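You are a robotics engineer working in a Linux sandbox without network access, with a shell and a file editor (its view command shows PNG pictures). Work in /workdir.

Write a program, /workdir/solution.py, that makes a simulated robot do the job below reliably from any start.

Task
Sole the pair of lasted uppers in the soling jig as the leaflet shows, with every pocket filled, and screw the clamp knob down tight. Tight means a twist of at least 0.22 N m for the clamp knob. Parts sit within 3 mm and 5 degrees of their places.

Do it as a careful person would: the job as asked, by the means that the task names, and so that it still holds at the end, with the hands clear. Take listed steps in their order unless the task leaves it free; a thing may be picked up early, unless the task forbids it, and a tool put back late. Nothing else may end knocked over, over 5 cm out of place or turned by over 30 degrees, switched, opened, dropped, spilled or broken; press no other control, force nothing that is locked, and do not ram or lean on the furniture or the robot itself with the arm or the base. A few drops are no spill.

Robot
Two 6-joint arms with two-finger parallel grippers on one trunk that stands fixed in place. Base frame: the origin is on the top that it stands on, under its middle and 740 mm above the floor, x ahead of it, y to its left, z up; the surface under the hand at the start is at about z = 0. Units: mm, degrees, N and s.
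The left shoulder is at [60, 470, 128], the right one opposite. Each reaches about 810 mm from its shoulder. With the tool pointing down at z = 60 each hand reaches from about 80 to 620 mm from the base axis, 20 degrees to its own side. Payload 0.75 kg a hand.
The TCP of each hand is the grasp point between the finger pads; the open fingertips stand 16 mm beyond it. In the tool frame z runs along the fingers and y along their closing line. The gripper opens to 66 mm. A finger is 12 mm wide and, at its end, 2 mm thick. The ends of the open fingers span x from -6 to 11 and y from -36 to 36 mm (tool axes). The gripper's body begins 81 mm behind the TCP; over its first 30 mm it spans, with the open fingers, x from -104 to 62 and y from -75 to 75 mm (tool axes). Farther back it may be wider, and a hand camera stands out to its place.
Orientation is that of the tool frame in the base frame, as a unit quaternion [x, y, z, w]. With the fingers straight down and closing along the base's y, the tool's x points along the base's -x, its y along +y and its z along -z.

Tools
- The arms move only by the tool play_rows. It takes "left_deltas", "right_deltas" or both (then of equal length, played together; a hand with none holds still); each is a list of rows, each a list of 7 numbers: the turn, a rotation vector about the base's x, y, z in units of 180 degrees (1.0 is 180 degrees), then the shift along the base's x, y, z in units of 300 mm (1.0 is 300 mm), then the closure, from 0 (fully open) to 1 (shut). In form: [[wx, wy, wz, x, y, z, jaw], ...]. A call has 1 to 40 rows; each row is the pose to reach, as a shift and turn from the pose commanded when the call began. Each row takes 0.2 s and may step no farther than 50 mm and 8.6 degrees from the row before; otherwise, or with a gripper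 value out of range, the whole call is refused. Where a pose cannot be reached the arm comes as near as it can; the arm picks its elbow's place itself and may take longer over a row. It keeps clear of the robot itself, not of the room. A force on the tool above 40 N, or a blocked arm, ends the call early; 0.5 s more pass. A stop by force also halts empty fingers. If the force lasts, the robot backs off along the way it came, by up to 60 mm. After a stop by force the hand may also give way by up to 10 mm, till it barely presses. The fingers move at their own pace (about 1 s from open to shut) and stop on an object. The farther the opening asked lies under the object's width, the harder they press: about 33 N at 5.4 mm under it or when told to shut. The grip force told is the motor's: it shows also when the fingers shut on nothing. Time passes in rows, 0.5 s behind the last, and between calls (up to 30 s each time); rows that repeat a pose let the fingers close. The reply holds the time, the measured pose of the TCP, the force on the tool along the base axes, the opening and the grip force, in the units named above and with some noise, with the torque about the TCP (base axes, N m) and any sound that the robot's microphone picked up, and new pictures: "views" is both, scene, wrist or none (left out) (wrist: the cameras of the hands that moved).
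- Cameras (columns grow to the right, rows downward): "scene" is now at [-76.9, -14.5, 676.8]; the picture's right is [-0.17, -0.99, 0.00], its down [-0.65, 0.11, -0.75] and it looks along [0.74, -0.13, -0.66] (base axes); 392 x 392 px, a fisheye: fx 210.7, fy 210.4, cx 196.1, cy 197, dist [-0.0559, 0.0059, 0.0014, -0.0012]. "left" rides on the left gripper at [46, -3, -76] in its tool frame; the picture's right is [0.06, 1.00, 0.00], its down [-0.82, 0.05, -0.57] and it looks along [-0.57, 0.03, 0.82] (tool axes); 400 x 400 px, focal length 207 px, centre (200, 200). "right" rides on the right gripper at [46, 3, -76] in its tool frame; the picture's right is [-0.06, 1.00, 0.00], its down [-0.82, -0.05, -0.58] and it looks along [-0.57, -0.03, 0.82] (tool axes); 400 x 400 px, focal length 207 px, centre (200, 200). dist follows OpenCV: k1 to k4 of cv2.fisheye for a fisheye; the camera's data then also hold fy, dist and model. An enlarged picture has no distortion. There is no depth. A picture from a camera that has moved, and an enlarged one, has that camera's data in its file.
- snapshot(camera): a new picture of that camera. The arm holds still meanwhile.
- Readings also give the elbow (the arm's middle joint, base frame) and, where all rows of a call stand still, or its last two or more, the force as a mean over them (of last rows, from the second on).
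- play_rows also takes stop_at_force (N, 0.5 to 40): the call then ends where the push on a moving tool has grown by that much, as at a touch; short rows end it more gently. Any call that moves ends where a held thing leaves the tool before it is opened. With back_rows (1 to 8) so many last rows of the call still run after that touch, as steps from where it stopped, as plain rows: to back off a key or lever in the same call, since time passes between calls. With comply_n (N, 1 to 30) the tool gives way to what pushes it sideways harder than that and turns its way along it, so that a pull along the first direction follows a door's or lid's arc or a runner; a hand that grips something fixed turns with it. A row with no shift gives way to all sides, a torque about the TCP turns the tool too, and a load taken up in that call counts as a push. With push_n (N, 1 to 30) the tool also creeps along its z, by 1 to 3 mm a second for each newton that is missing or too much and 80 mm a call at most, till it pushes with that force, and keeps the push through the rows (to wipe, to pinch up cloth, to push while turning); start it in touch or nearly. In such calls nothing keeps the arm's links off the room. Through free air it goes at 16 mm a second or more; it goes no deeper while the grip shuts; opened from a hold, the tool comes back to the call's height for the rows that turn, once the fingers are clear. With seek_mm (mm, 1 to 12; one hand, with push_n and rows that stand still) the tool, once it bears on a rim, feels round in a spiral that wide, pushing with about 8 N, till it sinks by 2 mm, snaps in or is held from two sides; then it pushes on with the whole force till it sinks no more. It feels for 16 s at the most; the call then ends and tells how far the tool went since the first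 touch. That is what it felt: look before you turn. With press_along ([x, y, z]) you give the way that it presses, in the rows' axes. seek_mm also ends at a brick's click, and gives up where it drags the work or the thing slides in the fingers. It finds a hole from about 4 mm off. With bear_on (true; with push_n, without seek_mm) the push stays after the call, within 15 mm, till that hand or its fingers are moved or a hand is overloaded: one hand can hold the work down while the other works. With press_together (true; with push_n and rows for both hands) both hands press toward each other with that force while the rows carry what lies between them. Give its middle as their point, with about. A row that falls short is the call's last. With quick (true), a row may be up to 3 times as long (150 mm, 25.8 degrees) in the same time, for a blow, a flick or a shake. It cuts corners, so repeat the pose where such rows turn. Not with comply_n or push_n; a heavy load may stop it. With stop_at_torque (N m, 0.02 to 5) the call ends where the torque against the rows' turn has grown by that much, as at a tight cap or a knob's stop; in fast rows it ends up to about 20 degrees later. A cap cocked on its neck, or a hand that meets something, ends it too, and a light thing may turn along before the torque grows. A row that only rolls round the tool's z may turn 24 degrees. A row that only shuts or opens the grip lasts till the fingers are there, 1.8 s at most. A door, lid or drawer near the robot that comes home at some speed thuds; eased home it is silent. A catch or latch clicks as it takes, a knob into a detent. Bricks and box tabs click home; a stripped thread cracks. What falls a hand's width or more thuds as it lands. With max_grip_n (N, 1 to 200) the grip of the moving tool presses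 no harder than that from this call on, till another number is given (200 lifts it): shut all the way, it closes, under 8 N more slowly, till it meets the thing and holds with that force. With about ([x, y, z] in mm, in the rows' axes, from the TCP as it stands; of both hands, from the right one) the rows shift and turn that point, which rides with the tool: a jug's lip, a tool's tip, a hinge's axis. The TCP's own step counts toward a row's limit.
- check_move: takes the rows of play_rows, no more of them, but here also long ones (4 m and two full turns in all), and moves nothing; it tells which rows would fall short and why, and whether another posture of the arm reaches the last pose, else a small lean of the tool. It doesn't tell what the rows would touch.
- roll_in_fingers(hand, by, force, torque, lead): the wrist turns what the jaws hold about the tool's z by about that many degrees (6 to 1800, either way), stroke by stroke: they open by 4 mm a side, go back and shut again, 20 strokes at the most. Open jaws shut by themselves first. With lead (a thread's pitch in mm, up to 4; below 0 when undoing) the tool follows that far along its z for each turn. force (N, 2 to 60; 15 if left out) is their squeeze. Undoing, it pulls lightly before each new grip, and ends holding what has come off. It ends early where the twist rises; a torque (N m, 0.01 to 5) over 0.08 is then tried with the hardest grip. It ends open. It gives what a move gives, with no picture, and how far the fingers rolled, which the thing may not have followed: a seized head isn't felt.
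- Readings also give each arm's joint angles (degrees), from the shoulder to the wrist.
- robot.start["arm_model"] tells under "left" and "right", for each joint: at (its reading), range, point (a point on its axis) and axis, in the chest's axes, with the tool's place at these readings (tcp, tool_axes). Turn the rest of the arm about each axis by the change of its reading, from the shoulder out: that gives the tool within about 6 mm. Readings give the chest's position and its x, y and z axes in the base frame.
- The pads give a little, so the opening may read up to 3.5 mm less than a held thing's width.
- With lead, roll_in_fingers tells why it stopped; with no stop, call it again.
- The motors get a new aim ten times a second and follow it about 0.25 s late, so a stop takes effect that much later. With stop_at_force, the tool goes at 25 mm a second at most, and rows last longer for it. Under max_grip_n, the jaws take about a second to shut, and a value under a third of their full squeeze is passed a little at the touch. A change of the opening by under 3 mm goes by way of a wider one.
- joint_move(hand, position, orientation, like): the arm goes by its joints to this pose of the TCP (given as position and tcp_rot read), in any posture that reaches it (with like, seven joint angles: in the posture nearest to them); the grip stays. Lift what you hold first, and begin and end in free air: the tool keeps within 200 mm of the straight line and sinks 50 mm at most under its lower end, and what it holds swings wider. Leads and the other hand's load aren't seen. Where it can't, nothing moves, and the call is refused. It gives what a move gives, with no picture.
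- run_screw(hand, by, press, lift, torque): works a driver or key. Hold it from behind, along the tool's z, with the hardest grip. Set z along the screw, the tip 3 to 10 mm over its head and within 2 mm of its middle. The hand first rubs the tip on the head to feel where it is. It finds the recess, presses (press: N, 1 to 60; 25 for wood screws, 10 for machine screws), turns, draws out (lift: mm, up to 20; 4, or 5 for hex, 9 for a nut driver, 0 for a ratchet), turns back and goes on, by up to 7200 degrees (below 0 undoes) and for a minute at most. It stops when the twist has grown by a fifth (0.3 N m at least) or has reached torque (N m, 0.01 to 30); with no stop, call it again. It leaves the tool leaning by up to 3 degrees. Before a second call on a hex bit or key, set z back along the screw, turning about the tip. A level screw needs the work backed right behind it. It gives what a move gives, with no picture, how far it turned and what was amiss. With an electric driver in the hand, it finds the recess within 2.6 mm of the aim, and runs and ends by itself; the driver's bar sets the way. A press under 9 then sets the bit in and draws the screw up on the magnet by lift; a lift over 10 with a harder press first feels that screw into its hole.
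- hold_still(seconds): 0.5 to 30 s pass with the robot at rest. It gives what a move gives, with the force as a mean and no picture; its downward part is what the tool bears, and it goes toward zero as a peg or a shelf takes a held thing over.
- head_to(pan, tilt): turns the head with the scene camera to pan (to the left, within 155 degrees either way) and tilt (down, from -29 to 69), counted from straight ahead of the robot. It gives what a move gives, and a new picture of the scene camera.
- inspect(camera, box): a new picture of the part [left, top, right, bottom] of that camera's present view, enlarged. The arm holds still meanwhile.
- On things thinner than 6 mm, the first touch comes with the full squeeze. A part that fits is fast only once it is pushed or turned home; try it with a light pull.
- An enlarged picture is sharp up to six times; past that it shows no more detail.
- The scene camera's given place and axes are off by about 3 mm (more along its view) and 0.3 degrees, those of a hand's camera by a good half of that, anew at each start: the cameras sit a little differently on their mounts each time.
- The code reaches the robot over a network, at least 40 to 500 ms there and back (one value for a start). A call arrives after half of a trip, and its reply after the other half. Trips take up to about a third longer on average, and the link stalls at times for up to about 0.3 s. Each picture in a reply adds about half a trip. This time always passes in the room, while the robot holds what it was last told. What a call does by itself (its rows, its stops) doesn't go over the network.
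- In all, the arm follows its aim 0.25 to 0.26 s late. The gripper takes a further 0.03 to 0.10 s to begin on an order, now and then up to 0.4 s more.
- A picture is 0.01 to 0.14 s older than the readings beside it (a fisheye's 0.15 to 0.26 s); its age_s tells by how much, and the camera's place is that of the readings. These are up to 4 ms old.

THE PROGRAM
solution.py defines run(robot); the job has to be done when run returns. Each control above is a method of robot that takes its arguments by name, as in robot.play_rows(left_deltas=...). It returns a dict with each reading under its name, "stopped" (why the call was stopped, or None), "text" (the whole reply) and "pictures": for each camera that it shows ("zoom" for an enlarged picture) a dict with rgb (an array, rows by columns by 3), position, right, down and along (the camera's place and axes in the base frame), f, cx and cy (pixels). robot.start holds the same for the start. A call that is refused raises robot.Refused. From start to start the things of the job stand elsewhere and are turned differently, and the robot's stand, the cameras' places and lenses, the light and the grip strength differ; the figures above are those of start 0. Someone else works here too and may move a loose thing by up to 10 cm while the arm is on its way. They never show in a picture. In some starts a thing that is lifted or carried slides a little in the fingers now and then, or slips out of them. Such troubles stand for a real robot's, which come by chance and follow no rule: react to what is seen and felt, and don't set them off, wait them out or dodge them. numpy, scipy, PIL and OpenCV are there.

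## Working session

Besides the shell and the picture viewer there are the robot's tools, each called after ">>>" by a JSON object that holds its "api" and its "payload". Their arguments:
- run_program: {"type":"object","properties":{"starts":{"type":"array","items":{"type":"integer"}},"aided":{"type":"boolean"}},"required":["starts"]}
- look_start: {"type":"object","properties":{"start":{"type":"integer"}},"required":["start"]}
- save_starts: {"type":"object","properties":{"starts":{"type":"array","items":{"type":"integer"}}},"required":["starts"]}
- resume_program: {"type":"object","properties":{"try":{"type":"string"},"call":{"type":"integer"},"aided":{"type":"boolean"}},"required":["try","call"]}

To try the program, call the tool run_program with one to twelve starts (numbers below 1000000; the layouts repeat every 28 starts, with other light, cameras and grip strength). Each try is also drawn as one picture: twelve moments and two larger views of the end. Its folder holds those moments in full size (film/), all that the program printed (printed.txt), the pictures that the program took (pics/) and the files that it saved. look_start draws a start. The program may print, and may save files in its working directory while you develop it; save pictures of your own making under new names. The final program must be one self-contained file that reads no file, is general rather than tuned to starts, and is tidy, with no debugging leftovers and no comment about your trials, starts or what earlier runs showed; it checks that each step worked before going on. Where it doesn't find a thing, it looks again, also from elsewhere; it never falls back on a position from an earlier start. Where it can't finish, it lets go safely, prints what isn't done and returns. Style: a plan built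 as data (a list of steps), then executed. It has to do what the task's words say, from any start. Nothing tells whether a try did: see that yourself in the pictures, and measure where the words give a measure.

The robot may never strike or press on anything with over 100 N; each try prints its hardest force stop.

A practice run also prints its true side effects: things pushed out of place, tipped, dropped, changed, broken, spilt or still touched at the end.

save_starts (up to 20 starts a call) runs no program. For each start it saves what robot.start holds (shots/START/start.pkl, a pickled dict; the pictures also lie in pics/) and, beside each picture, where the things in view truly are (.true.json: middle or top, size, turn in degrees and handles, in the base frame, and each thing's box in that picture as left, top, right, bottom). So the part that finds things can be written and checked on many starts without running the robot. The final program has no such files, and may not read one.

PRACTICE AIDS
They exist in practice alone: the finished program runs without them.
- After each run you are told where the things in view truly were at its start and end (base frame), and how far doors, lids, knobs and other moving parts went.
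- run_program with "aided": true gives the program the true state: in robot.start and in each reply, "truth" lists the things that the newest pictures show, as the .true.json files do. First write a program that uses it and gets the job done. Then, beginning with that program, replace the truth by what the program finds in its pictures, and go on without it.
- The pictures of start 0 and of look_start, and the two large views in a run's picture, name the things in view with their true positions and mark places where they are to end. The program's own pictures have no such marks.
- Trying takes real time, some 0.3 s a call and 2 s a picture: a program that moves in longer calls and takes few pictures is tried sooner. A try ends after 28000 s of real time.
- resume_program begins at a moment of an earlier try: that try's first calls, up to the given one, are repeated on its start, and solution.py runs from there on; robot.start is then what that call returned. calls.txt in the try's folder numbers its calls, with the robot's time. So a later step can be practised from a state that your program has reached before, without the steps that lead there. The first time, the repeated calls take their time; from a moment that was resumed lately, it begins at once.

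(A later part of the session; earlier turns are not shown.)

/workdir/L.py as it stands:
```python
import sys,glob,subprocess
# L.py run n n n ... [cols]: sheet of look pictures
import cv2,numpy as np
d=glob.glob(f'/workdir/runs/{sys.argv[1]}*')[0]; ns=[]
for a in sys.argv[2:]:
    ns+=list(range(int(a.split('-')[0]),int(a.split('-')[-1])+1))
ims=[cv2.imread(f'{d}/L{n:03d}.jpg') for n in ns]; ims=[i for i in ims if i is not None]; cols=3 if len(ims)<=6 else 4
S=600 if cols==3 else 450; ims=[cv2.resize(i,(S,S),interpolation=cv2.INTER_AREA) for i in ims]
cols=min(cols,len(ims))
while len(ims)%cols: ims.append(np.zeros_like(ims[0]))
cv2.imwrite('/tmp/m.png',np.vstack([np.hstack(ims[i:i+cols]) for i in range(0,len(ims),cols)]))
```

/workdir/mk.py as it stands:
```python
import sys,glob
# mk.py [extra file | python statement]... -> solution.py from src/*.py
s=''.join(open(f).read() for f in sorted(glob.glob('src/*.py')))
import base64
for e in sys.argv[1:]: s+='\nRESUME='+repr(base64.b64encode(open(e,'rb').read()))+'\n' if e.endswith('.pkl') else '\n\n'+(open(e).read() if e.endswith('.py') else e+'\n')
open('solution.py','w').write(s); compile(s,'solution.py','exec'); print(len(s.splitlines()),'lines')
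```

>>> {"api": "run_program", "payload": {"starts": [0,5,17]}}

```text
start 0: the program ran to its end; ended at 137 s after 72 calls; force stops 0; side effects: sj out l is still touched; picture: runs/014_start0/film.png
truly, at the start (base frame, mm): left outsole middle [169.0, 303.0, 5.0], turned -84.0 degrees; left midsole middle [506.0, 463.0, 11.0], turned 36.0 degrees; lasted left upper middle [311.0, 294.0, 41.0], turned 77.0 degrees; cushion pad middle [191.0, -60.0, 5.0], turned -138.0 degrees; cushion pad middle [321.0, 474.0, 5.0], turned -79.0 degrees; heel light middle [445.0, 204.0, 5.0], turned 13.0 degrees; arch shank middle [292.0, 429.0, 5.0], turned 92.0 degrees; press cap middle [174.0, 69.0, 9.0], turned -106.0 degrees; right outsole middle [348.0, -154.0, 5.0], turned 8.0 degrees; right midsole middle [381.0, -260.0, 11.0], turned 15.0 degrees; lasted right upper middle [319.0, -397.0, 41.0], turned -4.0 degrees; cushion pad middle [232.0, -40.0, 5.0], turned -152.0 degrees; cushion pad middle [250.0, -296.0, 5.0], turned 46.0 degrees; heel light middle [233.0, -208.0, 5.0], turned 122.0 degrees; arch shank middle [271.0, -474.0, 5.0], turned -98.0 degrees; press cap middle [125.0, -168.0, 9.0], turned 60.0 degrees
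truly, at the end (base frame, mm): left outsole middle [364.0, 90.0, 19.0], turned 0.0 degrees; left midsole middle [506.0, 463.0, 11.0], turned 36.0 degrees; lasted left upper middle [311.0, 294.0, 41.0], turned 77.0 degrees; cushion pad middle [321.0, 474.0, 5.0], turned -79.0 degrees; heel light middle [445.0, 204.0, 5.0], turned 13.0 degrees; arch shank middle [292.0, 429.0, 5.0], turned 92.0 degrees; press cap middle [174.0, 69.0, 9.0], turned -106.0 degrees; right outsole middle [348.0, -154.0, 5.0], turned 8.0 degrees; right midsole middle [381.0, -260.0, 11.0], turned 15.0 degrees; lasted right upper middle [319.0, -397.0, 41.0], turned -4.0 degrees; cushion pad middle [250.0, -296.0, 5.0], turned 46.0 degrees; arch shank middle [271.0, -474.0, 5.0], turned -98.0 degrees; press cap middle [125.0, -168.0, 9.0], turned 60.0 degrees; press bar middle [575.0, -226.0, 6.0], turned -160.0 degrees; clamp knob middle [225.0, -148.0, 9.0], turned 78.0 degrees; soling leaflet middle [593.0, 99.0, 133.0], turned -91.0 degrees
 own [-0.2  0.   0.1 -0.3 -0.5 -0.1]
   miss [-0.1 -0.5  2.3  0.2 -0.2  0.1] proud 2.6 [ 3.6 -3.9 13.1]
    go 8 [-1.   0.9 -3.5] [0.3 0.5 0.2]
  L16 t outsole 0:0.73/306 jig:0.81/144 sur 4.3 arm [-0.  -0.3  0.4] own [ 0.  -0.  -0.  -0.1 -0.1  0. ]
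    go 4.0 [ 0.1 -0.6  0.3] [0.  0.2 0.1]
    go 4.0 [ 0.  -0.4  0.5] [0.  0.2 0.2]
    go 4.0 [ 1.5 -0.1  1.2] [-0.1 -0.4 -0.3]
    go 4.0 [0.9 0.1 0.7] [-0.1 -0.3 -0.2]
    go 4.0 [-1.1  0.6 -1. ] [0.  0.2 0.3]
    go 4.0 [-1.7  1.3 -1.3] [0.2 0.4 0. ]
    go 2 [-0.2 -0.2  4. ] [-0.2  0.1 -0.5]
  L17 t outsole 0:0.75/309 jig:0.81/152 sur 3.1 arm [-0.2  0.  -0. ] own [-0.4  0.   0.1 -0.  -1.2 -0.1]
   miss [ 0.4 -0.4  2.3 -0.2 -1.2 -0.4] proud 4.0 [-0.6 -0.3  9.6]
    go 8 [-0.9  0.5 -2.4] [ 0.2  0.2 -0.3]
  L18 t outsole 0:0.74/309 jig:0.92/133 sur 1.6 arm [ 0.   0.1 -0.2] own [ 0.1 -0.   0.1  0.1 -0.   0. ]
    go 4.0 [-0.1  0.1  1. ] [-0.1  0.1 -0. ]
    go 2 [ 0.8 -1.7  5.3] [-0.4 -0.4  0.1]
  L19 t outsole 0:0.75/310 jig:0.92/142 sur 1.5 arm [-0.1  0.1  0. ] own [ 0.   0.   0.   0.2 -0.7  0. ]
   miss [ 1.1 -1.5  3.8 -0.6 -1.   0.1] proud 5.4 [0.5 1.1 9.5]
    go 8 [-1.8 -0.1 -2.1] [-0.1  0.1 -0.3]
  L20 t outsole 0:0.74/310 jig:0.95/139 sur 1.4 arm [ 0.  -0.2  0.1] own [ 0.1  0.   0.   0.1 -0.1  0. ]
    go 4.0 [-0.7 -0.3  1.3] [-0.   0.2 -0.1]
    go 4.0 [ 0.3 -0.5  1.1] [-0.1  0.  -0.1]
    go 4.0 [ 0.9 -0.4  1. ] [-0.1 -0.   0.1]
    go 4.0 [ 0.9 -0.3  0.1] [-0.2 -0.   0.2]
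    go 4.0 [ 1.1  1.1 -1. ] [ 0.2 -0.2  0.2]
    go 4.0 [ 0.3  1.7 -1.2] [0.4 0.1 0.1]
    go 2 [ 0.9 -1.1  5. ] [-0.4 -0.2 -0. ]
  L21 t outsole 0:0.75/313 jig:0.92/140 sur 3.4 arm [ 0.1  0.2 -0.1] own [-0.3 -0.   0.1  0.2 -1.5 -0. ]
   miss [ 1.7 -1.   3.1 -0.6 -1.7  0. ] proud 5.5 [ 1.3 -1.6  6.7]
Traceback (most recent call last):
  File "solution.py", line 1554, in run
    else: _run(robot)
          ~~~~^^^^^^^
  File "solution.py", line 1461, in run
    getattr(job, step.action)(step)
    ~~~~~~~~~~~~~~~~~~~~~~~~~^^^^^^
  File "solution.py", line 1540, in new
    r = old(self, step)
  File "solution.py", line 1453, in place
    self.put_down(part, choice, self.placed[step.base], step.seat, step.entry, self.standoff(step))
    ~~~~~~~~~~~~~^^^^^^^^^^^^^^^^^^^^^^^^^^^^^^^^^^^^^^^^^^^^^^^^^^^^^^^^^^^^^^^^^^^^^^^^^^^^^^^^^^
  File "solution.py", line 1438, in put_down
    raise Trouble(f'the {part.kind.name} does not go into its place')
<run_path>.Trouble: the left outsole does not go into its place
END calls 72 t 137.0 real 142

start 5: the program ran to its end; ended at 135 s after 80 calls; force stops 0; side effects: sj out l is still touched; picture: runs/014_start5/film.png
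truly, at the start (base frame, mm): left outsole middle [432.0, 189.0, 5.0], turned 2.0 degrees; left midsole middle [448.0, 334.0, 11.0], turned -3.0 degrees; lasted left upper middle [502.0, 467.0, 41.0], turned 148.0 degrees; cushion pad middle [273.0, -79.0, 5.0], turned 105.0 degrees; cushion pad middle [296.0, 247.0, 5.0], turned 27.0 degrees; cushion pad middle [321.0, 157.0, 5.0], turned -59.0 degrees; heel light middle [266.0, 137.0, 5.0], turned 117.0 degrees; arch shank middle [352.0, 399.0, 5.0], turned 174.0 degrees; press cap middle [267.0, 345.0, 9.0], turned 155.0 degrees; right outsole middle [412.0, -210.0, 5.0], turned -178.0 degrees; right midsole middle [574.0, -318.0, 11.0], turned 17.0 degrees; lasted right upper middle [423.0, -505.0, 41.0], turned -45.0 degrees; cushion pad middle [251.0, -137.0, 5.0], turned 81.0 degrees; cushion pad middle [224.0, -242.0, 5.0], turned -35.0 degrees; heel light middle [179.0, -344.0, 5.0], turned 28.0 degrees; press cap middle [155.0, -60.0, 9.0], turned -33.0 degrees
truly, at the end (base frame, mm): left outsole middle [413.0, 41.0, 18.0], turned 0.0 degrees; left midsole middle [448.0, 334.0, 11.0], turned -3.0 degrees; lasted left upper middle [502.0, 467.0, 41.0], turned 148.0 degrees; cushion pad middle [296.0, 247.0, 5.0], turned 27.0 degrees; cushion pad middle [321.0, 157.0, 5.0], turned -59.0 degrees; heel light middle [266.0, 137.0, 5.0], turned 117.0 degrees; arch shank middle [352.0, 399.0, 5.0], turned 174.0 degrees; press cap middle [267.0, 345.0, 9.0], turned 155.0 degrees; right outsole middle [412.0, -210.0, 5.0], turned -178.0 degrees; right midsole middle [574.0, -318.0, 11.0], turned 17.0 degrees; lasted right upper middle [423.0, -505.0, 41.0], turned -45.0 degrees; cushion pad middle [224.0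, -242.0, 5.0], turned -35.0 degrees; heel light middle [179.0, -344.0, 5.0], turned 28.0 degrees; press cap middle [155.0, -60.0, 9.0], turned -33.0 degrees; press bar middle [584.0, -464.0, 6.0], turned 122.0 degrees; clamp knob middle [94.0, -280.0, 9.0], turned -130.0 degrees
.6 -0.6  2.4  0.6  0.2 -0. ] proud 2.9 [-8.9 11.4  2.1]
    go 8 [ 0.5 -0.5  0.6] [-0.4 -0.   0.1]
  L16 t outsole 0:0.71/297 jig:0.60/95 sur 0.7 arm [-0.  0. -0.] own [-0.  -0.  -0.  -0.1 -0.1  0. ]
    go 4.0 [-0.7  0.3  0.1] [-0.2  0.1  0.1]
    go 4.0 [-0.2  1.  -0.8] [ 0.2 -0.  -0. ]
    go 4.0 [-0.1  0.3  0. ] [0.1 0.  0. ]
    go 2 [ 0.7 -0.5  5.3] [-0.3 -0.2  0. ]
  L17 t outsole 0:0.75/298 jig:0.64/124 sur 1.1 arm [0.2 0.  0.1] own [-0.2 -0.   0.  -0.3 -0.2  0. ]
   miss [ 0.7 -1.1  4.2  0.  -0.4  0. ] proud 4.7 [ 1.  -2.2  4.9]
    go 8 [ 1.1 -0.7 -0.8] [0.  0.2 0.1]
  L18 t outsole 0:0.71/298 jig:0.59/95 sur 0.7 arm [-0.   0.  -0.1] own [-0.1 -0.   0.   0.  -0.2 -0. ]
    go 4.0 [ 1.9 -1.1  2.3] [-0.2 -0.3  0.1]
    go 4.0 [ 1.  -0.1  0.3] [-0.1 -0.1  0.2]
    go 4.0 [-0.1  0.8 -0.6] [-0.  -0.  -0.2]
    go 4.0 [-0.4  0.3  1.6] [-0.1  0.1  0.2]
    go 4.0 [-0.  -0.2  1.4] [-0.2  0.1 -0.1]
    go 2 [0.  0.1 3.7] [-0.  -0.3 -0.1]
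  L19 t outsole 0:0.73/298 jig:0.67/137 sur 0.6 arm [ 0.  -0.  -0.1] own [-0.1  0.   0.  -0.1 -0.3  0. ]
   miss [ 0.2 -0.1  2.5  0.1 -0.6 -0.1] proud 3.3 [ 8.6 -9.6 12.9]
    go 8 [-1.4  0.7 -2.4] [ 0.5 -0.1 -0. ]
  L20 t outsole 0:0.71/302 jig:0.59/97 sur 2.9 arm [-0.   0.1 -0.1] own [-0.5  0.   0.1  0.1 -1.7 -0. ]
    go 4.0 [-2.2 -1.1  3.9] [-0.3 -0.2 -0.3]
    go 4.0 [-0.3 -0.8  1.8] [ 0.   0.1 -0.2]
    go 4.0 [ 1.5 -0.9  1.7] [-0.3 -0.1  0. ]
    go 4.0 [1.  0.1 0. ] [-0.1  0.   0.1]
    go 4.0 [ 1.   0.1 -0.7] [-0.2 -0.   0.1]
    go 4.0 [ 1.   1.9 -0.7] [ 0.3 -0.1  0.1]
    go 2 [ 0.6 -0.1  4. ] [ 0.1 -0.1 -0.1]
  L21 t outsole 0:0.74/303 jig:0.65/140 sur 1.1 arm [ 0.1 -0.   0.1] own [-0.   0.   0.1 -0.2 -0.6  0.1]
   miss [ 0.4 -0.3  2.7  0.3 -0.7 -0.2] proud 3.7 [-1.2  1.4  7. ]
Traceback (most recent call last):
  File "solution.py", line 1554, in run
    else: _run(robot)
          ~~~~^^^^^^^
  File "solution.py", line 1461, in run
    getattr(job, step.action)(step)
    ~~~~~~~~~~~~~~~~~~~~~~~~~^^^^^^
  File "solution.py", line 1540, in new
    r = old(self, step)
  File "solution.py", line 1453, in place
    self.put_down(part, choice, self.placed[step.base], step.seat, step.entry, self.standoff(step))
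    ~~~~~~~~~~~~~^^^^^^^^^^^^^^^^^^^^^^^^^^^^^^^^^^^^^^^^^^^^^^^^^^^^^^^^^^^^^^^^^^^^^^^^^^^^^^^^^^
  File "solution.py", line 1438, in put_down
    raise Trouble(f'the {part.kind.name} does not go into its place')
<run_path>.Trouble: the left outsole does not go into its place
END calls 80 t 135.0 real 147

start 17: the program ran to its end; ended at 154 s after 83 calls; force stops 0; side effects: sj out l is still touched; picture: runs/014_start17/film.png
truly, at the start (base frame, mm): left outsole middle [387.0, 224.0, 5.0], turned 0.0 degrees; left midsole middle [322.0, 319.0, 11.0], turned -177.0 degrees; lasted left upper middle [578.0, 414.0, 41.0], turned 81.0 degrees; cushion pad middle [219.0, 218.0, 5.0], turned -57.0 degrees; cushion pad middle [358.0, 405.0, 5.0], turned -102.0 degrees; heel light middle [345.0, 450.0, 5.0], turned 117.0 degrees; arch shank middle [259.0, 423.0, 5.0], turned 121.0 degrees; press cap middle [95.0, 299.0, 9.0], turned -17.0 degrees; right outsole middle [304.0, -432.0, 5.0], turned 150.0 degrees; right midsole middle [336.0, -223.0, 11.0], turned 9.0 degrees; lasted right upper middle [580.0, -304.0, 41.0], turned -18.0 degrees; cushion pad middle [224.0, 29.0, 5.0], turned -65.0 degrees; heel light middle [188.0, -103.0, 5.0], turned 145.0 degrees; arch shank middle [98.0, -319.0, 5.0], turned -113.0 degrees; press cap middle [102.0, -175.0, 9.0], turned -178.0 degrees; press bar middle [519.0, -458.0, 6.0], turned -119.0 degrees
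truly, at the end (base frame, mm): left outsole middle [364.0, 89.0, 20.0], turned 1.0 degrees; left midsole middle [322.0, 319.0, 11.0], turned -177.0 degrees; lasted left upper middle [578.0, 414.0, 41.0], turned 81.0 degrees; cushion pad middle [358.0, 405.0, 5.0], turned -102.0 degrees; heel light middle [345.0, 450.0, 5.0], turned 117.0 degrees; arch shank middle [259.0, 423.0, 5.0], turned 121.0 degrees; press cap middle [95.0, 299.0, 9.0], turned -17.0 degrees; right outsole middle [304.0, -432.0, 5.0], turned 150.0 degrees; right midsole middle [336.0, -223.0, 11.0], turned 9.0 degrees; lasted right upper middle [580.0, -304.0, 41.0], turned -18.0 degrees; cushion pad middle [215.0, -242.0, 5.0], turned -23.0 degrees; arch shank middle [98.0, -319.0, 5.0], turned -113.0 degrees; press cap middle [102.0, -175.0, 9.0], turned -178.0 degrees; press bar middle [519.0, -458.0, 6.0], turned -119.0 degrees; clamp knob middle [140.0, 221.0, 9.0], turned -69.0 degrees; soling leaflet middle [591.0, 39.0, 133.0], turned -90.0 degrees
[ 4.6 -3.  11. ]
    go 8 [-2.5  0.3 -0.4] [0.2 0.2 0.1]
  L16 t outsole 0:0.73/308 jig:0.84/119 sur 2.0 arm [ 0.   0.2 -0.1] own [-0.4 -0.   0.  -0.1 -1.  -0. ]
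    go 4.0 [-1.9  0.9 -1. ] [ 0.1  0.1 -0.3]
    go 4.0 [-1.2 -0.1 -1.2] [ 0.3  0.3 -0.2]
    go 4.0 [-0.4 -0.1  2.8] [-0.2 -0.3 -0. ]
    go 4.0 [ 0.   0.8 -0. ] [0.1 0.1 0.2]
    go 4.0 [ 0.9  0.5 -0.9] [0.2 0.4 0.3]
    go 4.0 [ 0.8 -0.8 -1.3] [ 0.   0.1 -0.1]
    go 2 [ 1.4 -1.6  5.5] [-0.  -0.1 -0. ]
  L17 t outsole 0:0.74/310 jig:0.84/134 sur 1.8 arm [-0.  -0.1  0.2] own [-0.1  0.   0.1  0.1 -0.7 -0. ]
   miss [ 1.2 -1.7  3.9 -0.1 -0.8 -0.1] proud 5.1 [ 1.7 -0.1 12. ]
    go 8 [ 1.7  0.1 -2.5] [ 0.3 -0.2 -0.2]
  L18 t outsole 0:0.75/310 jig:0.80/113 sur 2.3 arm [ 0.   0.3 -0.1] own [ 0.1 -0.   0.1 -0.  -0.2 -0. ]
    go 4.0 [ 1.1 -0.5  1.5] [-0.  -0.2 -0.2]
    go 4.0 [ 0.5 -0.3  0.8] [-0.4 -0.4  0. ]
    go 4.0 [-1.4  0.5 -0.2] [-0.   0.3  0.3]
    go 4.0 [ 0.   1.6 -0.7] [0.4 0.1 0. ]
    go 4.0 [ 0.9  0.1 -0.7] [ 0.  -0.2  0.1]
    go 4.0 [ 0.6 -0.3 -0.8] [-0.1 -0.1  0.2]
    go 2 [-0.2 -0.2  4.3] [0.  0.3 0.4]
  L19 t outsole 0:0.74/310 jig:0.88/147 sur 2.3 arm [ 0.  -0.2  0.1] own [ 0.1  0.   0.  -0.1 -0.2 -0. ]
   miss [-0.2 -0.5  2.7  0.1 -0.   0.4] proud 2.8 [ 0.3 -0.2  8.8]
    go 8 [-0.7  0.8 -0.6] [-0.   0.1 -0.1]
  L20 t outsole 0:0.74/310 jig:0.84/126 sur 0.9 arm [-0.1  0.  -0.1] own [ 0.  -0.  -0.   0.  -0.2 -0. ]
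    go 4.0 [-0.   0.5  0.9] [0.1 0.1 0.1]
    go 4.0 [-0.   0.5 -0.5] [0.1 0.2 0.1]
    go 4.0 [ 0.3  0.3 -0.3] [0.  0.2 0.1]
    go 2 [ 1.  -1.4  6. ] [-0.2 -0.1  0.1]
  L21 t outsole 0:0.72/311 jig:0.85/135 sur 1.3 arm [0.  0.1 0.1] own [-0.   0.   0.1  0.1 -0.7 -0. ]
   miss [ 1.1 -1.5  4.3 -0.3 -0.9  0.2] proud 5.5 [ 1.1 -1.   6.4]
Traceback (most recent call last):
  File "solution.py", line 1554, in run
    else: _run(robot)
          ~~~~^^^^^^^
  File "solution.py", line 1461, in run
    getattr(job, step.action)(step)
    ~~~~~~~~~~~~~~~~~~~~~~~~~^^^^^^
  File "solution.py", line 1540, in new
    r = old(self, step)
  File "solution.py", line 1453, in place
    self.put_down(part, choice, self.placed[step.base], step.seat, step.entry, self.standoff(step))
    ~~~~~~~~~~~~~^^^^^^^^^^^^^^^^^^^^^^^^^^^^^^^^^^^^^^^^^^^^^^^^^^^^^^^^^^^^^^^^^^^^^^^^^^^^^^^^^^
  File "solution.py", line 1438, in put_down
    raise Trouble(f'the {part.kind.name} does not go into its place')
<run_path>.Trouble: the left outsole does not go into its place
END calls 83 t 152.9 real 158
```

```bash
cd /workdir && cat t_fric.py m_fric.py t_prec.py; ls runs/008_start0 runs/009_start0 runs/010_start5; head -c 2500 runs/008_start0/printed.txt
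```

```text
def run(robot):
    import pickle
    b=Belief(); log=[]
    a=Arm(robot,'right',b); a.jump(a.joints)
    a.jump(a.solve(shift(400,-130,200)@DOWN))
    a.follow(a.line(shift(400,-130,150)@DOWN))
    def rec(tag): log.append((tag,a.aim.copy(),a.joints.copy(),a.force.copy(),a.reply['clock']))
    rec('s')
    for k in range(2): a.read(robot.hold_still(seconds=3)); rec('hold')
    st=np.array([.06,.25,.15,.12,.12,.08])
    for sg,n in((1,16),(-1,18),(1,18)):
        for k in range(n):
            a.send([a.aim+sg*st*(1 if k<n-5 else 0.3)]); rec('step')
        for k in range(2): a.read(robot.hold_still(seconds=2)); rec('hold')
    for rows in(1,3,8):
      for sg in(-1,1):
        a.send([a.aim+sg*st*14*(k+1)/rows for k in range(rows)]); rec('ramp%d'%rows)
        a.read(robot.hold_still(seconds=1)); rec('hold')
        for k in range(2): a.send([a.aim+sg*st]); rec('step')
    pickle.dump(log,open('log.pkl','wb'))
exec(open('m_arm.py').read().split('blocks=')[0])
for s in(0,5,12):
    L=pickle.load(open(f'runs/007_start{s}/log.pkl','rb'))
    for h in('left','right'):
        rows=[];qp=None
        for l in L:
            if h+'_position' not in l: continue
            p,R,q=kin.rd(l,h); qc=kin.ik(h,*l['cmd'][h])
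            if qp is not None and qc is not None and np.abs(q-qp).max()>1 and np.abs(q-qc).max()<6: rows.append((q-qc,q-qp,grav(h,q),l['tag']=='jm'))
            qp=q
        E,D,G,JM=map(np.array,zip(*rows)); txt=''
        for j in range(6):
            for jm in(0,1):
              m=(np.abs(D[:,j])>1.0)&(JM==jm); sg=np.sign(D[m,j]); g=G[m,j]
              A=np.c_[np.ones(m.sum()),-sg] if j in(0,5) else np.c_[g,-sg,-sg*np.abs(g)]
              c=np.linalg.lstsq(A,E[m,j],rcond=None)[0]
              if jm==0: txt+=f' j{j+1}{c}±{np.std(A@c-E[m,j]):.2f}'
              else: txt+=f'/{np.std(A@c-E[m,j]):.2f}'
        print(s,h,txt)
print(G.min(0),G.max(0))
def run(robot):
    import pickle
    b=Belief(); rng=np.random.default_rng(0); log=[]
    for side,sg in(('left',1),('right',-1)):
        a=Arm(robot,side,b); a.jump(a.joints)
        def go(T,tag,step=25,hold=0):
            q=a.solve(T); p=a.line(T,step); q0=a.joints; a.follow(p+[p[-1]]*hold); e=a.tool()[:3,3]-T[:3,3]
            log.append((side,tag,q0,q,a.joints,a.aim,e,a.bias.copy()))
        for k in range(6):
            P=np.array([420,sg*130,230.]); hold=k%2
            go(pose(P)@DOWN,'far')
            P=P+[*rng.uniform(-30,10,1),*rng.uniform(-10,10,1),-50]; go(pose(P)@DOWN,'near%d'%hold,hold=hold)
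            P=P+[*rng.uniform(-3,3,2),-15]; go(pose(P)@DOWN,'down%d'%hold,5,hold)
            for i in range(4): go(pose(P)@DOWN,'fix%d%d'%(i,hold),hold=hold)
            P=P+[0,0,-3]; go(pose(P)@DOWN,'down3_%d'%hold,2,hold)
            P=P+[0,0,-8]; go(pose(P)@DOWN,'down8_%d'%hold,2,hold)
            P=P+[0,0,10]; go(pose(P)@DOWN,'up10',3)
        a.jump(a.solve(shift(200,sg*470,300)@DOWN))
    pickle.dump(log,open('log.pkl','wb'))
runs/008_start0:
calls.txt
film.png
log.pkl
printed.txt
solution.py

runs/009_start0:
calls.txt
film.png
log.pkl
printed.txt
solution.py

runs/010_start5:
calls.txt
film.png
log.pkl
printed.txt
solution.py
far [-1.96  0.46  0.2 ] [ 0.13 -0.34  0.54 -0.02 -0.02 -0.15] [ 0.26  1.1   1.    0.4   0.42  0.13 -0.16 -1.37 -0.6  -0.4  -0.43 -0.25]
near [ 1.01  1.   -0.79] [-0.32  0.09 -0.    0.4   0.02 -0.51] [ 0.26  1.17  1.    0.4   0.43  0.13 -0.42 -1.37 -0.6  -0.4  -0.43 -0.65]
fix [ 0.11  0.17 -1.13] [ 0.03 -0.16  0.48 -0.13 -0.47  0.31] [ 0.26  1.05  1.    0.3   0.43  0.13 -0.4  -1.37 -0.6  -0.4  -0.43 -0.41]
down20 [-2.37 -2.54 -2.77] [ 0.32  0.13  0.31  0.2  -0.33  0.45] [ 0.26  1.05  1.    0.3   0.17  0.13 -0.14 -1.27 -0.35 -0.4  -0.43 -0.05]
fix [1.09 1.22 1.74] [-0.15  0.02 -0.36 -0.1   0.39 -0.06] [ 0.14  1.06  0.71  0.22  0.17  0.08 -0.14 -1.27 -0.35 -0.4  -0.12 -0.05]
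fix [-0.02  0.11  1.69] [-0.09 -0.25  0.1   0.2  -0.11 -0.05] [ 0.14  1.06  0.71  0.22  0.08  0.08 -0.21 -1.27 -0.28 -0.24 -0.12 -0.09]
down8 [ 0.3   0.07 -1.18] [ 0.02 -0.05  0.31 -0.12 -0.38  0.03] [ 0.14  1.06  0.71  0.22 -0.23  0.08 -0.21 -1.31 -0.03 -0.24 -0.12 -0.09]
side [ 0.72 -0.35  1.9 ] [-0.07 -0.02 -0.34  0.09  0.13 -0.12] [ 0.09  1.06  0.44  0.22 -0.23 -0.02 -0.21 -1.31 -0.03 -0.17 -0.01 -0.09]
fix [1.54 0.12 1.09] [-0.17  0.07 -0.32  0.09  0.05 -0.22] [ 0.09  1.06  0.44  0.29 -0.18 -0.02 -0.34 -1.31 -0.29 -0.17 -0.01 -0.27]
fix [-0.74 -0.74 -0.13] [ 0.2   0.04 -0.04 -0.19  0.06  0.17] [ 0.09  1.1   0.44  0.13 -0.14 -0.02 -0.18 -1.31 -0.32 -0.17 -0.01 -0.13]
up10 [ 0.05 -1.15  2.9 ] [ 0.09 -0.08 -0.42 -0.01  0.16 -0.03] [ 0.16  1.1   0.11  0.13 -0.14 -0.05 -0.18 -1.31 -0.32 -0.17  0.12 -0.13]
far [ 0.12  0.44 -3.7 ] [-0.13 -0.23  1.11  0.21 -0.76  0.06] [ 0.06  1.1   0.51  0.13 -0.14  0.   -0.18 -1.49 -0.32 -0.17 -0.28 -0.13]
near [-1.24 -0.03  1.24] [ 0.15 -0.09 -0.09 -0.12  0.31  0.06] [ 0.06  1.02  0.51  0.03  0.11  0.   -0.06 -1.49 -0.39 -0.17 -0.28 -0.13]
fix [-1.35 -0.52 -3.49] [ 0.04  0.19  0.35  0.28 -0.11 -0.12] [ 0.09  1.02  0.51  0.03  0.03 -0.1  -0.06 -1.33 -0.11  0.05 -0.28 -0.13]
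down20 [ 0.81 -2.    0.7 ] [ 0.02  0.47 -0.89  0.2   0.45  0.03] [ 0.11  1.39  0.51  0.2   0.38 -0.1  -0.06 -1.33 -0.51  0.05 -0.28 -0.13]
fix [ 0.98 -0.61  1.61] [-0.11  0.06 -0.41  0.19  0.12 -0.17] [ 0.11  1.44  0.51  0.36  0.48 -0.1  -0.06 -1.33 -0.84  0.05 -0.28 -0.13]
fix [1.49 1.32 0.61] [-0.15 -0.13  0.09 -0.19 -0.17 -0.18] [ 0.11  1.34  0.51  0.2   0.34 -0.1  -0.19 -1.33 -0.76  0.05 -0.28 -0.27]
down8 [-0.45  0.31 -4.77] [ 0.1   0.24  0.53 -0.22 -0.4   0.11] [ 0.11  1.34  0.51  0.2   0.02 -0.1  -0.19 -1.14 -0.36  0.05 -0.28 -0.27]
side [-0.12  0.39 -0.79] [ 0.02  0.07  0.04 -0.
```

```bash
cd /workdir && ls && wc -l src/*.py t_dev.py mk.py dev.py L.py && cat src/a_geo.py src/b_fit.py
```

```text
L.py
a.py
armobs.pkl
dev.py
explib.py
jigobs.pkl
jigobs2.pkl
kin.py
m_arm.py
m_cams.py
m_finger.py
m_fric.py
m_jig.py
m_jig2.py
m_jig3.py
m_leaf.py
m_mos.py
m_parts.py
m_plan.py
m_seat.py
m_sur.py
m_sur2.py
m_upper.py
mk.py
model_bar.pkl
model_cap.pkl
model_knob.pkl
model_light.pkl
model_midsole.pkl
model_outsole.pkl
model_pad.pkl
model_shank.pkl
model_upper.pkl
mont.py
partviews.pkl
pics
runs
shots
solution.py
src
start0
t_cal.py
t_col.py
t_dev.py
t_fric.py
t_prec.py
t_sur.py
  120 src/a_geo.py
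  309 src/b_fit.py
  215 src/c_arm.py
  184 src/d_shapes.py
  275 src/e_scene.py
  122 src/f_plan.py
  236 src/g_job.py
   95 t_dev.py
    6 mk.py
   83 dev.py
   11 L.py
 1656 total
from collections import namedtuple

import cv2
import numpy as np
from scipy.spatial import ConvexHull
from scipy.spatial.transform import Rotation


# ---------------------------------------------------------------- geometry (mm; poses are 4 x 4)

def pose(p=(0, 0, 0), R=None):
    T = np.eye(4)
    T[:3, 3] = p
    if R is not None:
        T[:3, :3] = R
    return T


def turn(axis, degrees):
    c, s = np.cos(np.radians(degrees)), np.sin(np.radians(degrees))
    i, j = {'x': (1, 2), 'y': (2, 0), 'z': (0, 1)}[axis]
    T = np.eye(4)
    T[i, i], T[i, j], T[j, i], T[j, j] = c, -s, s, c
    return T


def shift(x=0.0, y=0.0, z=0.0):
    return pose((x, y, z))


def flat(x, y, z, yaw):
    return shift(x, y, z) @ turn('z', yaw)


def twist(v):
    """The pose of a shift (mm) and a rotation vector (degrees)."""
    return pose(v[:3], cv2.Rodrigues(np.radians(np.asarray(v[3:6], float)))[0])


def untwist(T):
    return np.r_[T[:3, 3], Rotation.from_matrix(T[:3, :3]).as_rotvec(degrees=True)]


def inv(T):
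    return np.linalg.inv(T)


def carry(T, points):
    return np.asarray(points, float) @ T[:3, :3].T + T[:3, 3]


def yaw_of(T):
    return np.degrees(np.arctan2(T[1, 0], T[0, 0]))


def wrap(degrees, period=360.0):
    return (degrees + period / 2) % period - period / 2


def norm(v):
    return np.linalg.norm(v, axis=-1)


def unit(v):
    return v / (norm(v)[..., None] + 1e-12)


def circle(radius, count=24, x=0.0, y=0.0):
    a = np.arange(count) * 2 * np.pi / count
    return np.c_[x + radius * np.cos(a), y + radius * np.sin(a)]


def rectangle(length, width, x=0.0, y=0.0):
    return np.array([[1, -1], [1, 1], [-1, 1], [-1, -1]]) * [length / 2, width / 2] + [x, y]


def at_height(outline, z):
    return np.c_[outline, np.full(len(outline), float(z))]


def prism(outline, low, high):
    return np.vstack([at_height(outline, low), at_height(outline, high)])


def grown(outline, by):
    """A closed anticlockwise outline, moved outward."""
    along = unit(np.roll(outline, -1, 0) - outline)
    out = np.c_[along[:, 1], -along[:, 0]]
    mitre = out + np.roll(out, 1, 0)
    return outline + by * mitre / np.sum(mitre * out, 1)[:, None]


def oval(length, width, squareness, x=0.0, count=24):
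    c = circle(1.0, count)
    return np.sign(c) * np.abs(c) ** (2 / squareness) * [length / 2, width / 2] + [x, 0]


def mirrored(points):
    """The same outline or line on the other side of the x axis, running the same way round."""
    points = np.array(points, float)[::-1]
    points[:, 1] *= -1
    return points


def band(outer, inner):
    return np.vstack([outer, outer[:1], inner[:1], inner[::-1]])


def bevelled(outline, height, bevel):
    return np.vstack([prism(outline, bevel, height - bevel), prism(grown(outline, -bevel), 0, height)])


def skin(corners, spacing):
    """Points all over the convex hull of these corners."""
    points = []
    for a, b, c in corners[ConvexHull(corners, qhull_options='QJ').simplices]:
        n = int(max(norm(b - a), norm(c - a), norm(c - b)) / spacing) + 1
        points += [a + (b - a) * i / n + (c - a) * j / n for i in range(n + 1) for j in range(n + 1 - i)]
    _, first = np.unique(np.round(np.array(points) / spacing), axis=0, return_index=True)
    return np.vstack([corners, np.array(points)[first]])


# ---------------------------------------------------------------- fitting shapes to the edges in pictures

class Shape:
    """Corner points, with the convex pieces, marked lines and solids that are made of them.

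    A look is a colour weighting that rises from the inside of an edge to its outside.
    """

    def __init__(self, margin=1.5):
        self.margin = margin
        self.points = np.zeros((0, 3))
        self.pieces, self.lines, self.solids = [], [], []

    def _keep(self, points):
        first = len(self.points)
        self.points = np.vstack([self.points, points])
        return np.arange(first, len(self.points))

    def piece(self, points, look, either=False, group=None, weight=1.0):
        """A convex piece whose silhouette shows; the pieces of a group have one silhouette."""
        self.pieces.append((self._keep(points), look, either, group, weight))
        return self

    def line(self, points, look, either=False, weight=1.0, closed=True):
        """An edge that runs anticlockwise round its inside; a closed one shows only from above."""
        index = self._keep(points)
        self.lines.append((np.r_[index, index[0]] if closed else index, look, either, weight))
        return self

    def solid(self, points):
        """A convex body that hides what lies behind it."""
        self.solids.append(np.unique(ConvexHull(points).equations.round(4), axis=0))
        return self


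class View:
    """A picture without distortion, and its camera's pose as given."""

    def __init__(self, picture):
        self.rgb = picture['rgb'].astype(np.float32)
        self.f = float(picture['f'])
        self.centre = np.array([picture['cx'], picture['cy']], float) - 0.5
        axes = np.array([picture['right'], picture['down'], picture['along']]).T
        self.given = pose(picture['position'], Rotation.from_matrix(axes).as_matrix())
        self.size = np.array(self.rgb.shape[1::-1])

    def pixels(self, points):
        return self.centre + self.f * points[:, :2] / np.maximum(points[:, 2:], 1.0)

    def rays(self, pixels):
        return np.c_[(np.atleast_2d(pixels) - self.centre) / self.f, np.ones(len(np.atleast_2d(pixels)))]

    def colours(self, pixels):
        maps = pixels.astype(np.float32).reshape(len(pixels), -1, 2)
        found = cv2.remap(self.rgb, maps, None, cv2.INTER_LINEAR, borderMode=cv2.BORDER_REPLICATE)
        return found.reshape(*pixels.shape[:-1], 3)


def hidden(points, shape, T, margin):
    """Which points (camera frame) lie behind the solids of a shape at T."""
    back = inv(T)
    eye, ends = back[:3, 3], carry(back, points)
    result = np.zeros(len(points), bool)
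    for planes in shape.solids:
        start = planes[:, :3] @ eye + planes[:, 3] - margin
        rate = (ends - eye) @ planes[:, :3].T
        meet = -start / np.where(np.abs(rate) < 1e-9, 1e-9, rate)
        enter = np.where(rate < 0, meet, 0).max(1)
        leave = np.where(rate >= 0, meet, 1).min(1)
        result |= np.maximum(enter, 0) < np.minimum(leave, 1)
    return result


class Edges:
    """Sample points on the edges that a shape at T (camera frame) shows in a view."""

    def __init__(self, view, shape, T, covers, spacing=4.0):
        seen = carry(T, shape.points)
        flat_points = view.pixels(seen)
        spans, unions = [], {}
        for index, look, either, group, weight in shape.pieces:
            if seen[index, 2].min() < 12:
                continue
            ring = index[cv2.convexHull(flat_points[index].astype(np.float32), returnPoints=False).ravel()]
            if weight:
                spans.append((np.r_[ring, ring[0]], 1.0, look, either, group, weight))
            if group:
                mask = unions.setdefault(group, np.zeros(view.size[::-1], np.uint8))
                cv2.fillConvexPoly(mask, np.round(flat_points[ring] * 16).astype(np.int32), 1, shift=4)
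        eye_height = inv(T)[2, 3]
        for index, look, either, weight in shape.lines:
            if index[0] != index[-1] or eye_height > shape.points[index, 2].max():
                spans.append((index, -1.0, look, either, None, weight))
        parts = [self._sample(view, seen, flat_points, span, unions, spacing) for span in spans]
        table = np.vstack(parts) if parts else np.zeros((0, 12))
        first, second, share = table[:, 0].astype(int), table[:, 1].astype(int), table[:, 2:3]
        points = seen[first] * (1 - share) + seen[second] * share
        keep = np.ones(len(table), bool)
        for other, where, margin in covers:
            keep &= ~hidden(points, other, where, margin)
        table = table[keep]
        self.first, self.second, self.share = first[keep], second[keep], share[keep]
        self.pixels, self.normals, self.looks = table[:, 3:5], table[:, 5:7], table[:, 7:10]
        self.either, self.weights = table[:, 10] > 0, table[:, 11]
        self.view, self.points = view, self.among(shape.points)

    @staticmethod
    def _sample(view, seen, flat_points, span, unions, spacing):
        ring, side, look, either, group, weight = span
        a, b = ring[:-1], ring[1:]
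        ahead = (seen[a, 2] > 12) & (seen[b, 2] > 12)
        a, b = a[ahead], b[ahead]
        step = flat_points[b] - flat_points[a]
        lengths = norm(step)
        ends = np.cumsum(lengths)
        if not len(ends) or ends[-1] < 2 * spacing:
            return np.zeros((0, 12))
        marks = np.arange(spacing / 2, ends[-1], spacing)
        k = np.searchsorted(ends, marks)
        t = 1 - (ends[k] - marks) / np.maximum(lengths[k], 1e-9)
        pixels = flat_points[a[k]] + t[:, None] * step[k]
        normals = side * unit(np.c_[step[k, 1], -step[k, 0]])
        share = t * seen[a[k], 2] / (t * seen[a[k], 2] + (1 - t) * seen[b[k], 2])
        table = np.c_[a[k], b[k], share, pixels, normals, np.tile([*look, either, weight], (len(k), 1))]
        table = table[np.all((pixels > 3) & (pixels < view.size - 4), 1)]
        if group:
            beyond = np.round(table[:, 3:5] + 2.0 * table[:, 5:7]).astype(int)
            table = table[unions[group][beyond[:, 1], beyond[:, 0]] == 0]
        return table

    def __len__(self):
        return len(self.pixels)

    def among(self, points):
        return points[self.first] * (1 - self.share) + points[self.second] * self.share

    def offsets(self, T, points=None):
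        """How far the samples have moved outward, in pixels, if the shape is at T."""
        moved = self.view.pixels(carry(T, self.points if points is None else points))
        return np.sum((moved - self.pixels) * self.normals, 1)

    def scan(self, reach):
        """Find the candidate edges along each sample's normal: their offsets and strengths."""
        steps = np.arange(-reach - 2, reach + 3.0)
        across = np.c_[-self.normals[:, 1], self.normals[:, 0]]
        grid = self.pixels[:, None] + steps[:, None] * self.normals[:, None]
        colours = sum(self.view.colours(grid + side * across[:, None]) for side in (-1, 0, 1)) / 3
        value = np.einsum('nsc,nc->ns', colours, self.looks)
        slope = value[:, 2:] - value[:, :-2]
        slope = np.where(self.either[:, None], np.abs(slope), slope)
        left, mid, right = slope[:, :-2], slope[:, 1:-1], slope[:, 2:]
        peak = (mid > left) & (mid >= right)
        self.found = steps[2:-2] + np.where(peak, (right - left) / np.maximum(4 * mid - 2 * left - 2 * right, 1e-6), 0)
        level = colours.max(2)
        contrast = mid / (np.maximum(level[:, 4:], level[:, :-4]) + 30)
        self.strength = np.where(peak, np.clip((contrast - 0.02) / 0.12, 0, 1) + 0.3 * np.clip(contrast, 0, 1), 0)

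    def choose(self, offsets, spread):
        """The likeliest candidate for each sample, and how much it counts."""
        score = self.strength * np.exp(-0.5 * ((self.found - offsets[:, None]) / spread) ** 2)
        best = score.argmax(1)
        rows = np.arange(len(best))
        return self.found[rows, best], np.minimum(score[rows, best], 1.0)

    def vote(self, reach):
        """The shift of the whole pattern within the picture that meets the most edges, and its score."""
        pad = reach + 2
        smooth = cv2.GaussianBlur(self.view.rgb, (0, 0), 1.3)
        level = cv2.dilate(smooth.max(2), np.ones((5, 5), np.uint8))[..., None] + 30
        slopes = [np.pad(np.gradient(smooth, axis=a) / level, ((pad, pad), (pad, pad), (0, 0))) for a in (1, 0)]
        total = np.zeros((2 * reach + 1,) * 2)
        for (u, v), n, look, either in zip(np.round(self.pixels).astype(int) + pad, self.normals, self.looks, self.either):
            window = np.s_[v - reach:v + reach + 1, u - reach:u + reach + 1]
            slope = (n[0] * slopes[0][window] + n[1] * slopes[1][window]) @ look
            total += np.tanh((np.abs(slope) * 0.6 if either else np.maximum(slope, 0)) / 0.05)
        v, u = np.unravel_index(total.argmax(), total.shape)
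        return np.array([u - reach, v - reach], float), total.max() / max(len(self), 1)


def edges_in(layout, spacing=4.0):
    """The edges of every tracked shape. A layout lists (view, shape, pose in the camera frame, tracked)."""
    return [Edges(view, shape, T, [(s, W, s.margin) for v, s, W, _ in layout if v is view and s is not shape], spacing)
            for view, shape, T, tracked in layout if tracked]


def tracked_poses(layout):
    return [T for _, _, T, tracked in layout if tracked]


def linearise(layout_of, x, edges):
    """The change of each sample's pixel position with the unknowns."""
    def pixels(values):
        return np.vstack([e.view.pixels(carry(T, e.points)) for e, T in zip(edges, tracked_poses(layout_of(values)))])
    base = pixels(x)
    return np.stack([(pixels(x + step) - base) / 0.01 for step in 0.01 * np.eye(len(x))], 2)


def coarse_fit(layout_of, x, information, reach):
    """Move the unknowns so that the first tracked shape lies where its pattern fits best."""
    edges = edges_in(layout_of(x), 6.0)[:1]
    if len(edges[0]) < 6:
        return x, 0.0
    offset, score = edges[0].vote(reach)
    J = linearise(layout_of, x, edges).reshape(-1, len(x))
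    weight = 10.0 / len(edges[0])
    wanted = np.tile(offset, len(edges[0]))
    return x + np.linalg.solve(weight * J.T @ J + information, weight * J.T @ wanted), score


class Fit:
    """The unknowns that lay the tracked shapes on their edges, given a prior round zero."""

    NOISE = 1.0

    def __init__(self, layout_of, x, information, reaches=(8, 4, 2)):
        for reach in reaches:
            edges = edges_in(layout_of(x))
            J = np.einsum('nk,nkj->nj', np.vstack([e.normals for e in edges]), linearise(layout_of, x, edges))
            cuts = np.cumsum([len(e) for e in edges])[:-1]
            trust = np.concatenate([e.weights for e in edges]) / self.NOISE ** 2
            step = np.zeros(len(x))
            for e in edges:
                if len(e):
                    e.scan(reach + 1)
            for spread in np.geomspace(reach * 0.6, max(0.7, reach * 0.2), 6):
                picks = [e.choose(o, spread) if len(e) else (o, o) for e, o in zip(edges, np.split(J @ step, cuts))]
                found, weight = (np.concatenate(column) for column in zip(*picks))
                weighted = J.T * (weight * trust / max(1.0, spread))
                step = np.linalg.solve(weighted @ J + information, weighted @ found - information @ x)
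            x = x + step
        self.x, self.edges, self.picks = x, edges, picks
        self.evidence = weighted @ J
        self.covariance = np.linalg.inv(self.evidence + information)
        self.counts = [len(e) for e in edges]
        self.scores = [float(np.average(w, weights=e.weights)) if len(e) else 0.0 for e, (_, w) in zip(edges, picks)]


def prior(*deviations):
    return np.diag(1.0 / np.square(np.concatenate([np.atleast_1d(d) for d in deviations]).astype(float)))


class Belief:
    """Named groups of unknowns with one joint Gaussian estimate."""

    def __init__(self):
        self.mean, self.covariance, self.index = np.zeros(0), np.zeros((0, 0)), {}

    def __getitem__(self, name):
        return self.mean[self.index[name]]

    def reset(self, name, deviations):
        if name not in self.index:
            self.index[name] = np.arange(len(self.mean), len(self.mean) + len(deviations))
            self.mean = np.pad(self.mean, (0, len(deviations)))
            self.covariance = np.pad(self.covariance, (0, len(deviations)))
        self.fade(name, 0.0, deviations)

    def fade(self, name, kept, deviations):
        """Let a group forget what it knew, down to the kept share."""
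        i = self.index[name]
        self.mean[i] *= kept
        self.covariance[i] *= kept
        self.covariance[:, i] *= kept
        self.covariance[i, i] += (1 - kept ** 2) * np.square(deviations)

    def loosen(self, name, deviations):
        i = self.index[name]
        self.covariance[i, i] += np.square(deviations)

    def deviation(self, name):
        return np.sqrt(np.diag(self.covariance)[self.index[name]])

    def fit(self, names, layout_from, reaches=(8, 4, 2), search=0, guesses=({},)):
        """Fit these groups to pictures; layout_from takes their values. The belief stays as it is.

        Each guess maps (group, place) to a first offset; the best of the fits that begin there is given.
        """
        index = np.concatenate([self.index[n] for n in names])
        known = {n: self.mean[i] for n, i in self.index.items()}
        cuts = np.cumsum([len(self.index[n]) for n in names])[:-1]
        information = np.linalg.inv(self.covariance[np.ix_(index, index)])

        def values(x):
            return {**known, **dict(zip(names, np.split(self.mean[index] + x, cuts)))}

        def layout_of(x):
            return layout_from(values(x))

        def fit_from(guess):
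            x = np.zeros(len(index))
            for (name, place), offset in guess.items():
                x[index == self.index[name][place]] = offset
            if search:
                x, _ = coarse_fit(layout_of, x, information, search)
            fit = Fit(layout_of, x, information, reaches)
            fit.index, fit.information, fit.values = index, information, values(fit.x)
            fit.surprise = float(np.sqrt(fit.x @ information @ fit.x))
            return fit

        return max(map(fit_from, guesses), key=lambda fit: np.dot(fit.scores, fit.counts) - fit.surprise ** 2 / 8)

    def accept(self, fit):
        gain = self.covariance[:, fit.index] @ fit.information
        self.mean = self.mean + gain @ fit.x
        change = self.covariance[np.ix_(fit.index, fit.index)] - fit.covariance
        self.covariance = self.covariance - gain @ change @ gain.T
        self.covariance = (self.covariance + self.covariance.T) / 2
```

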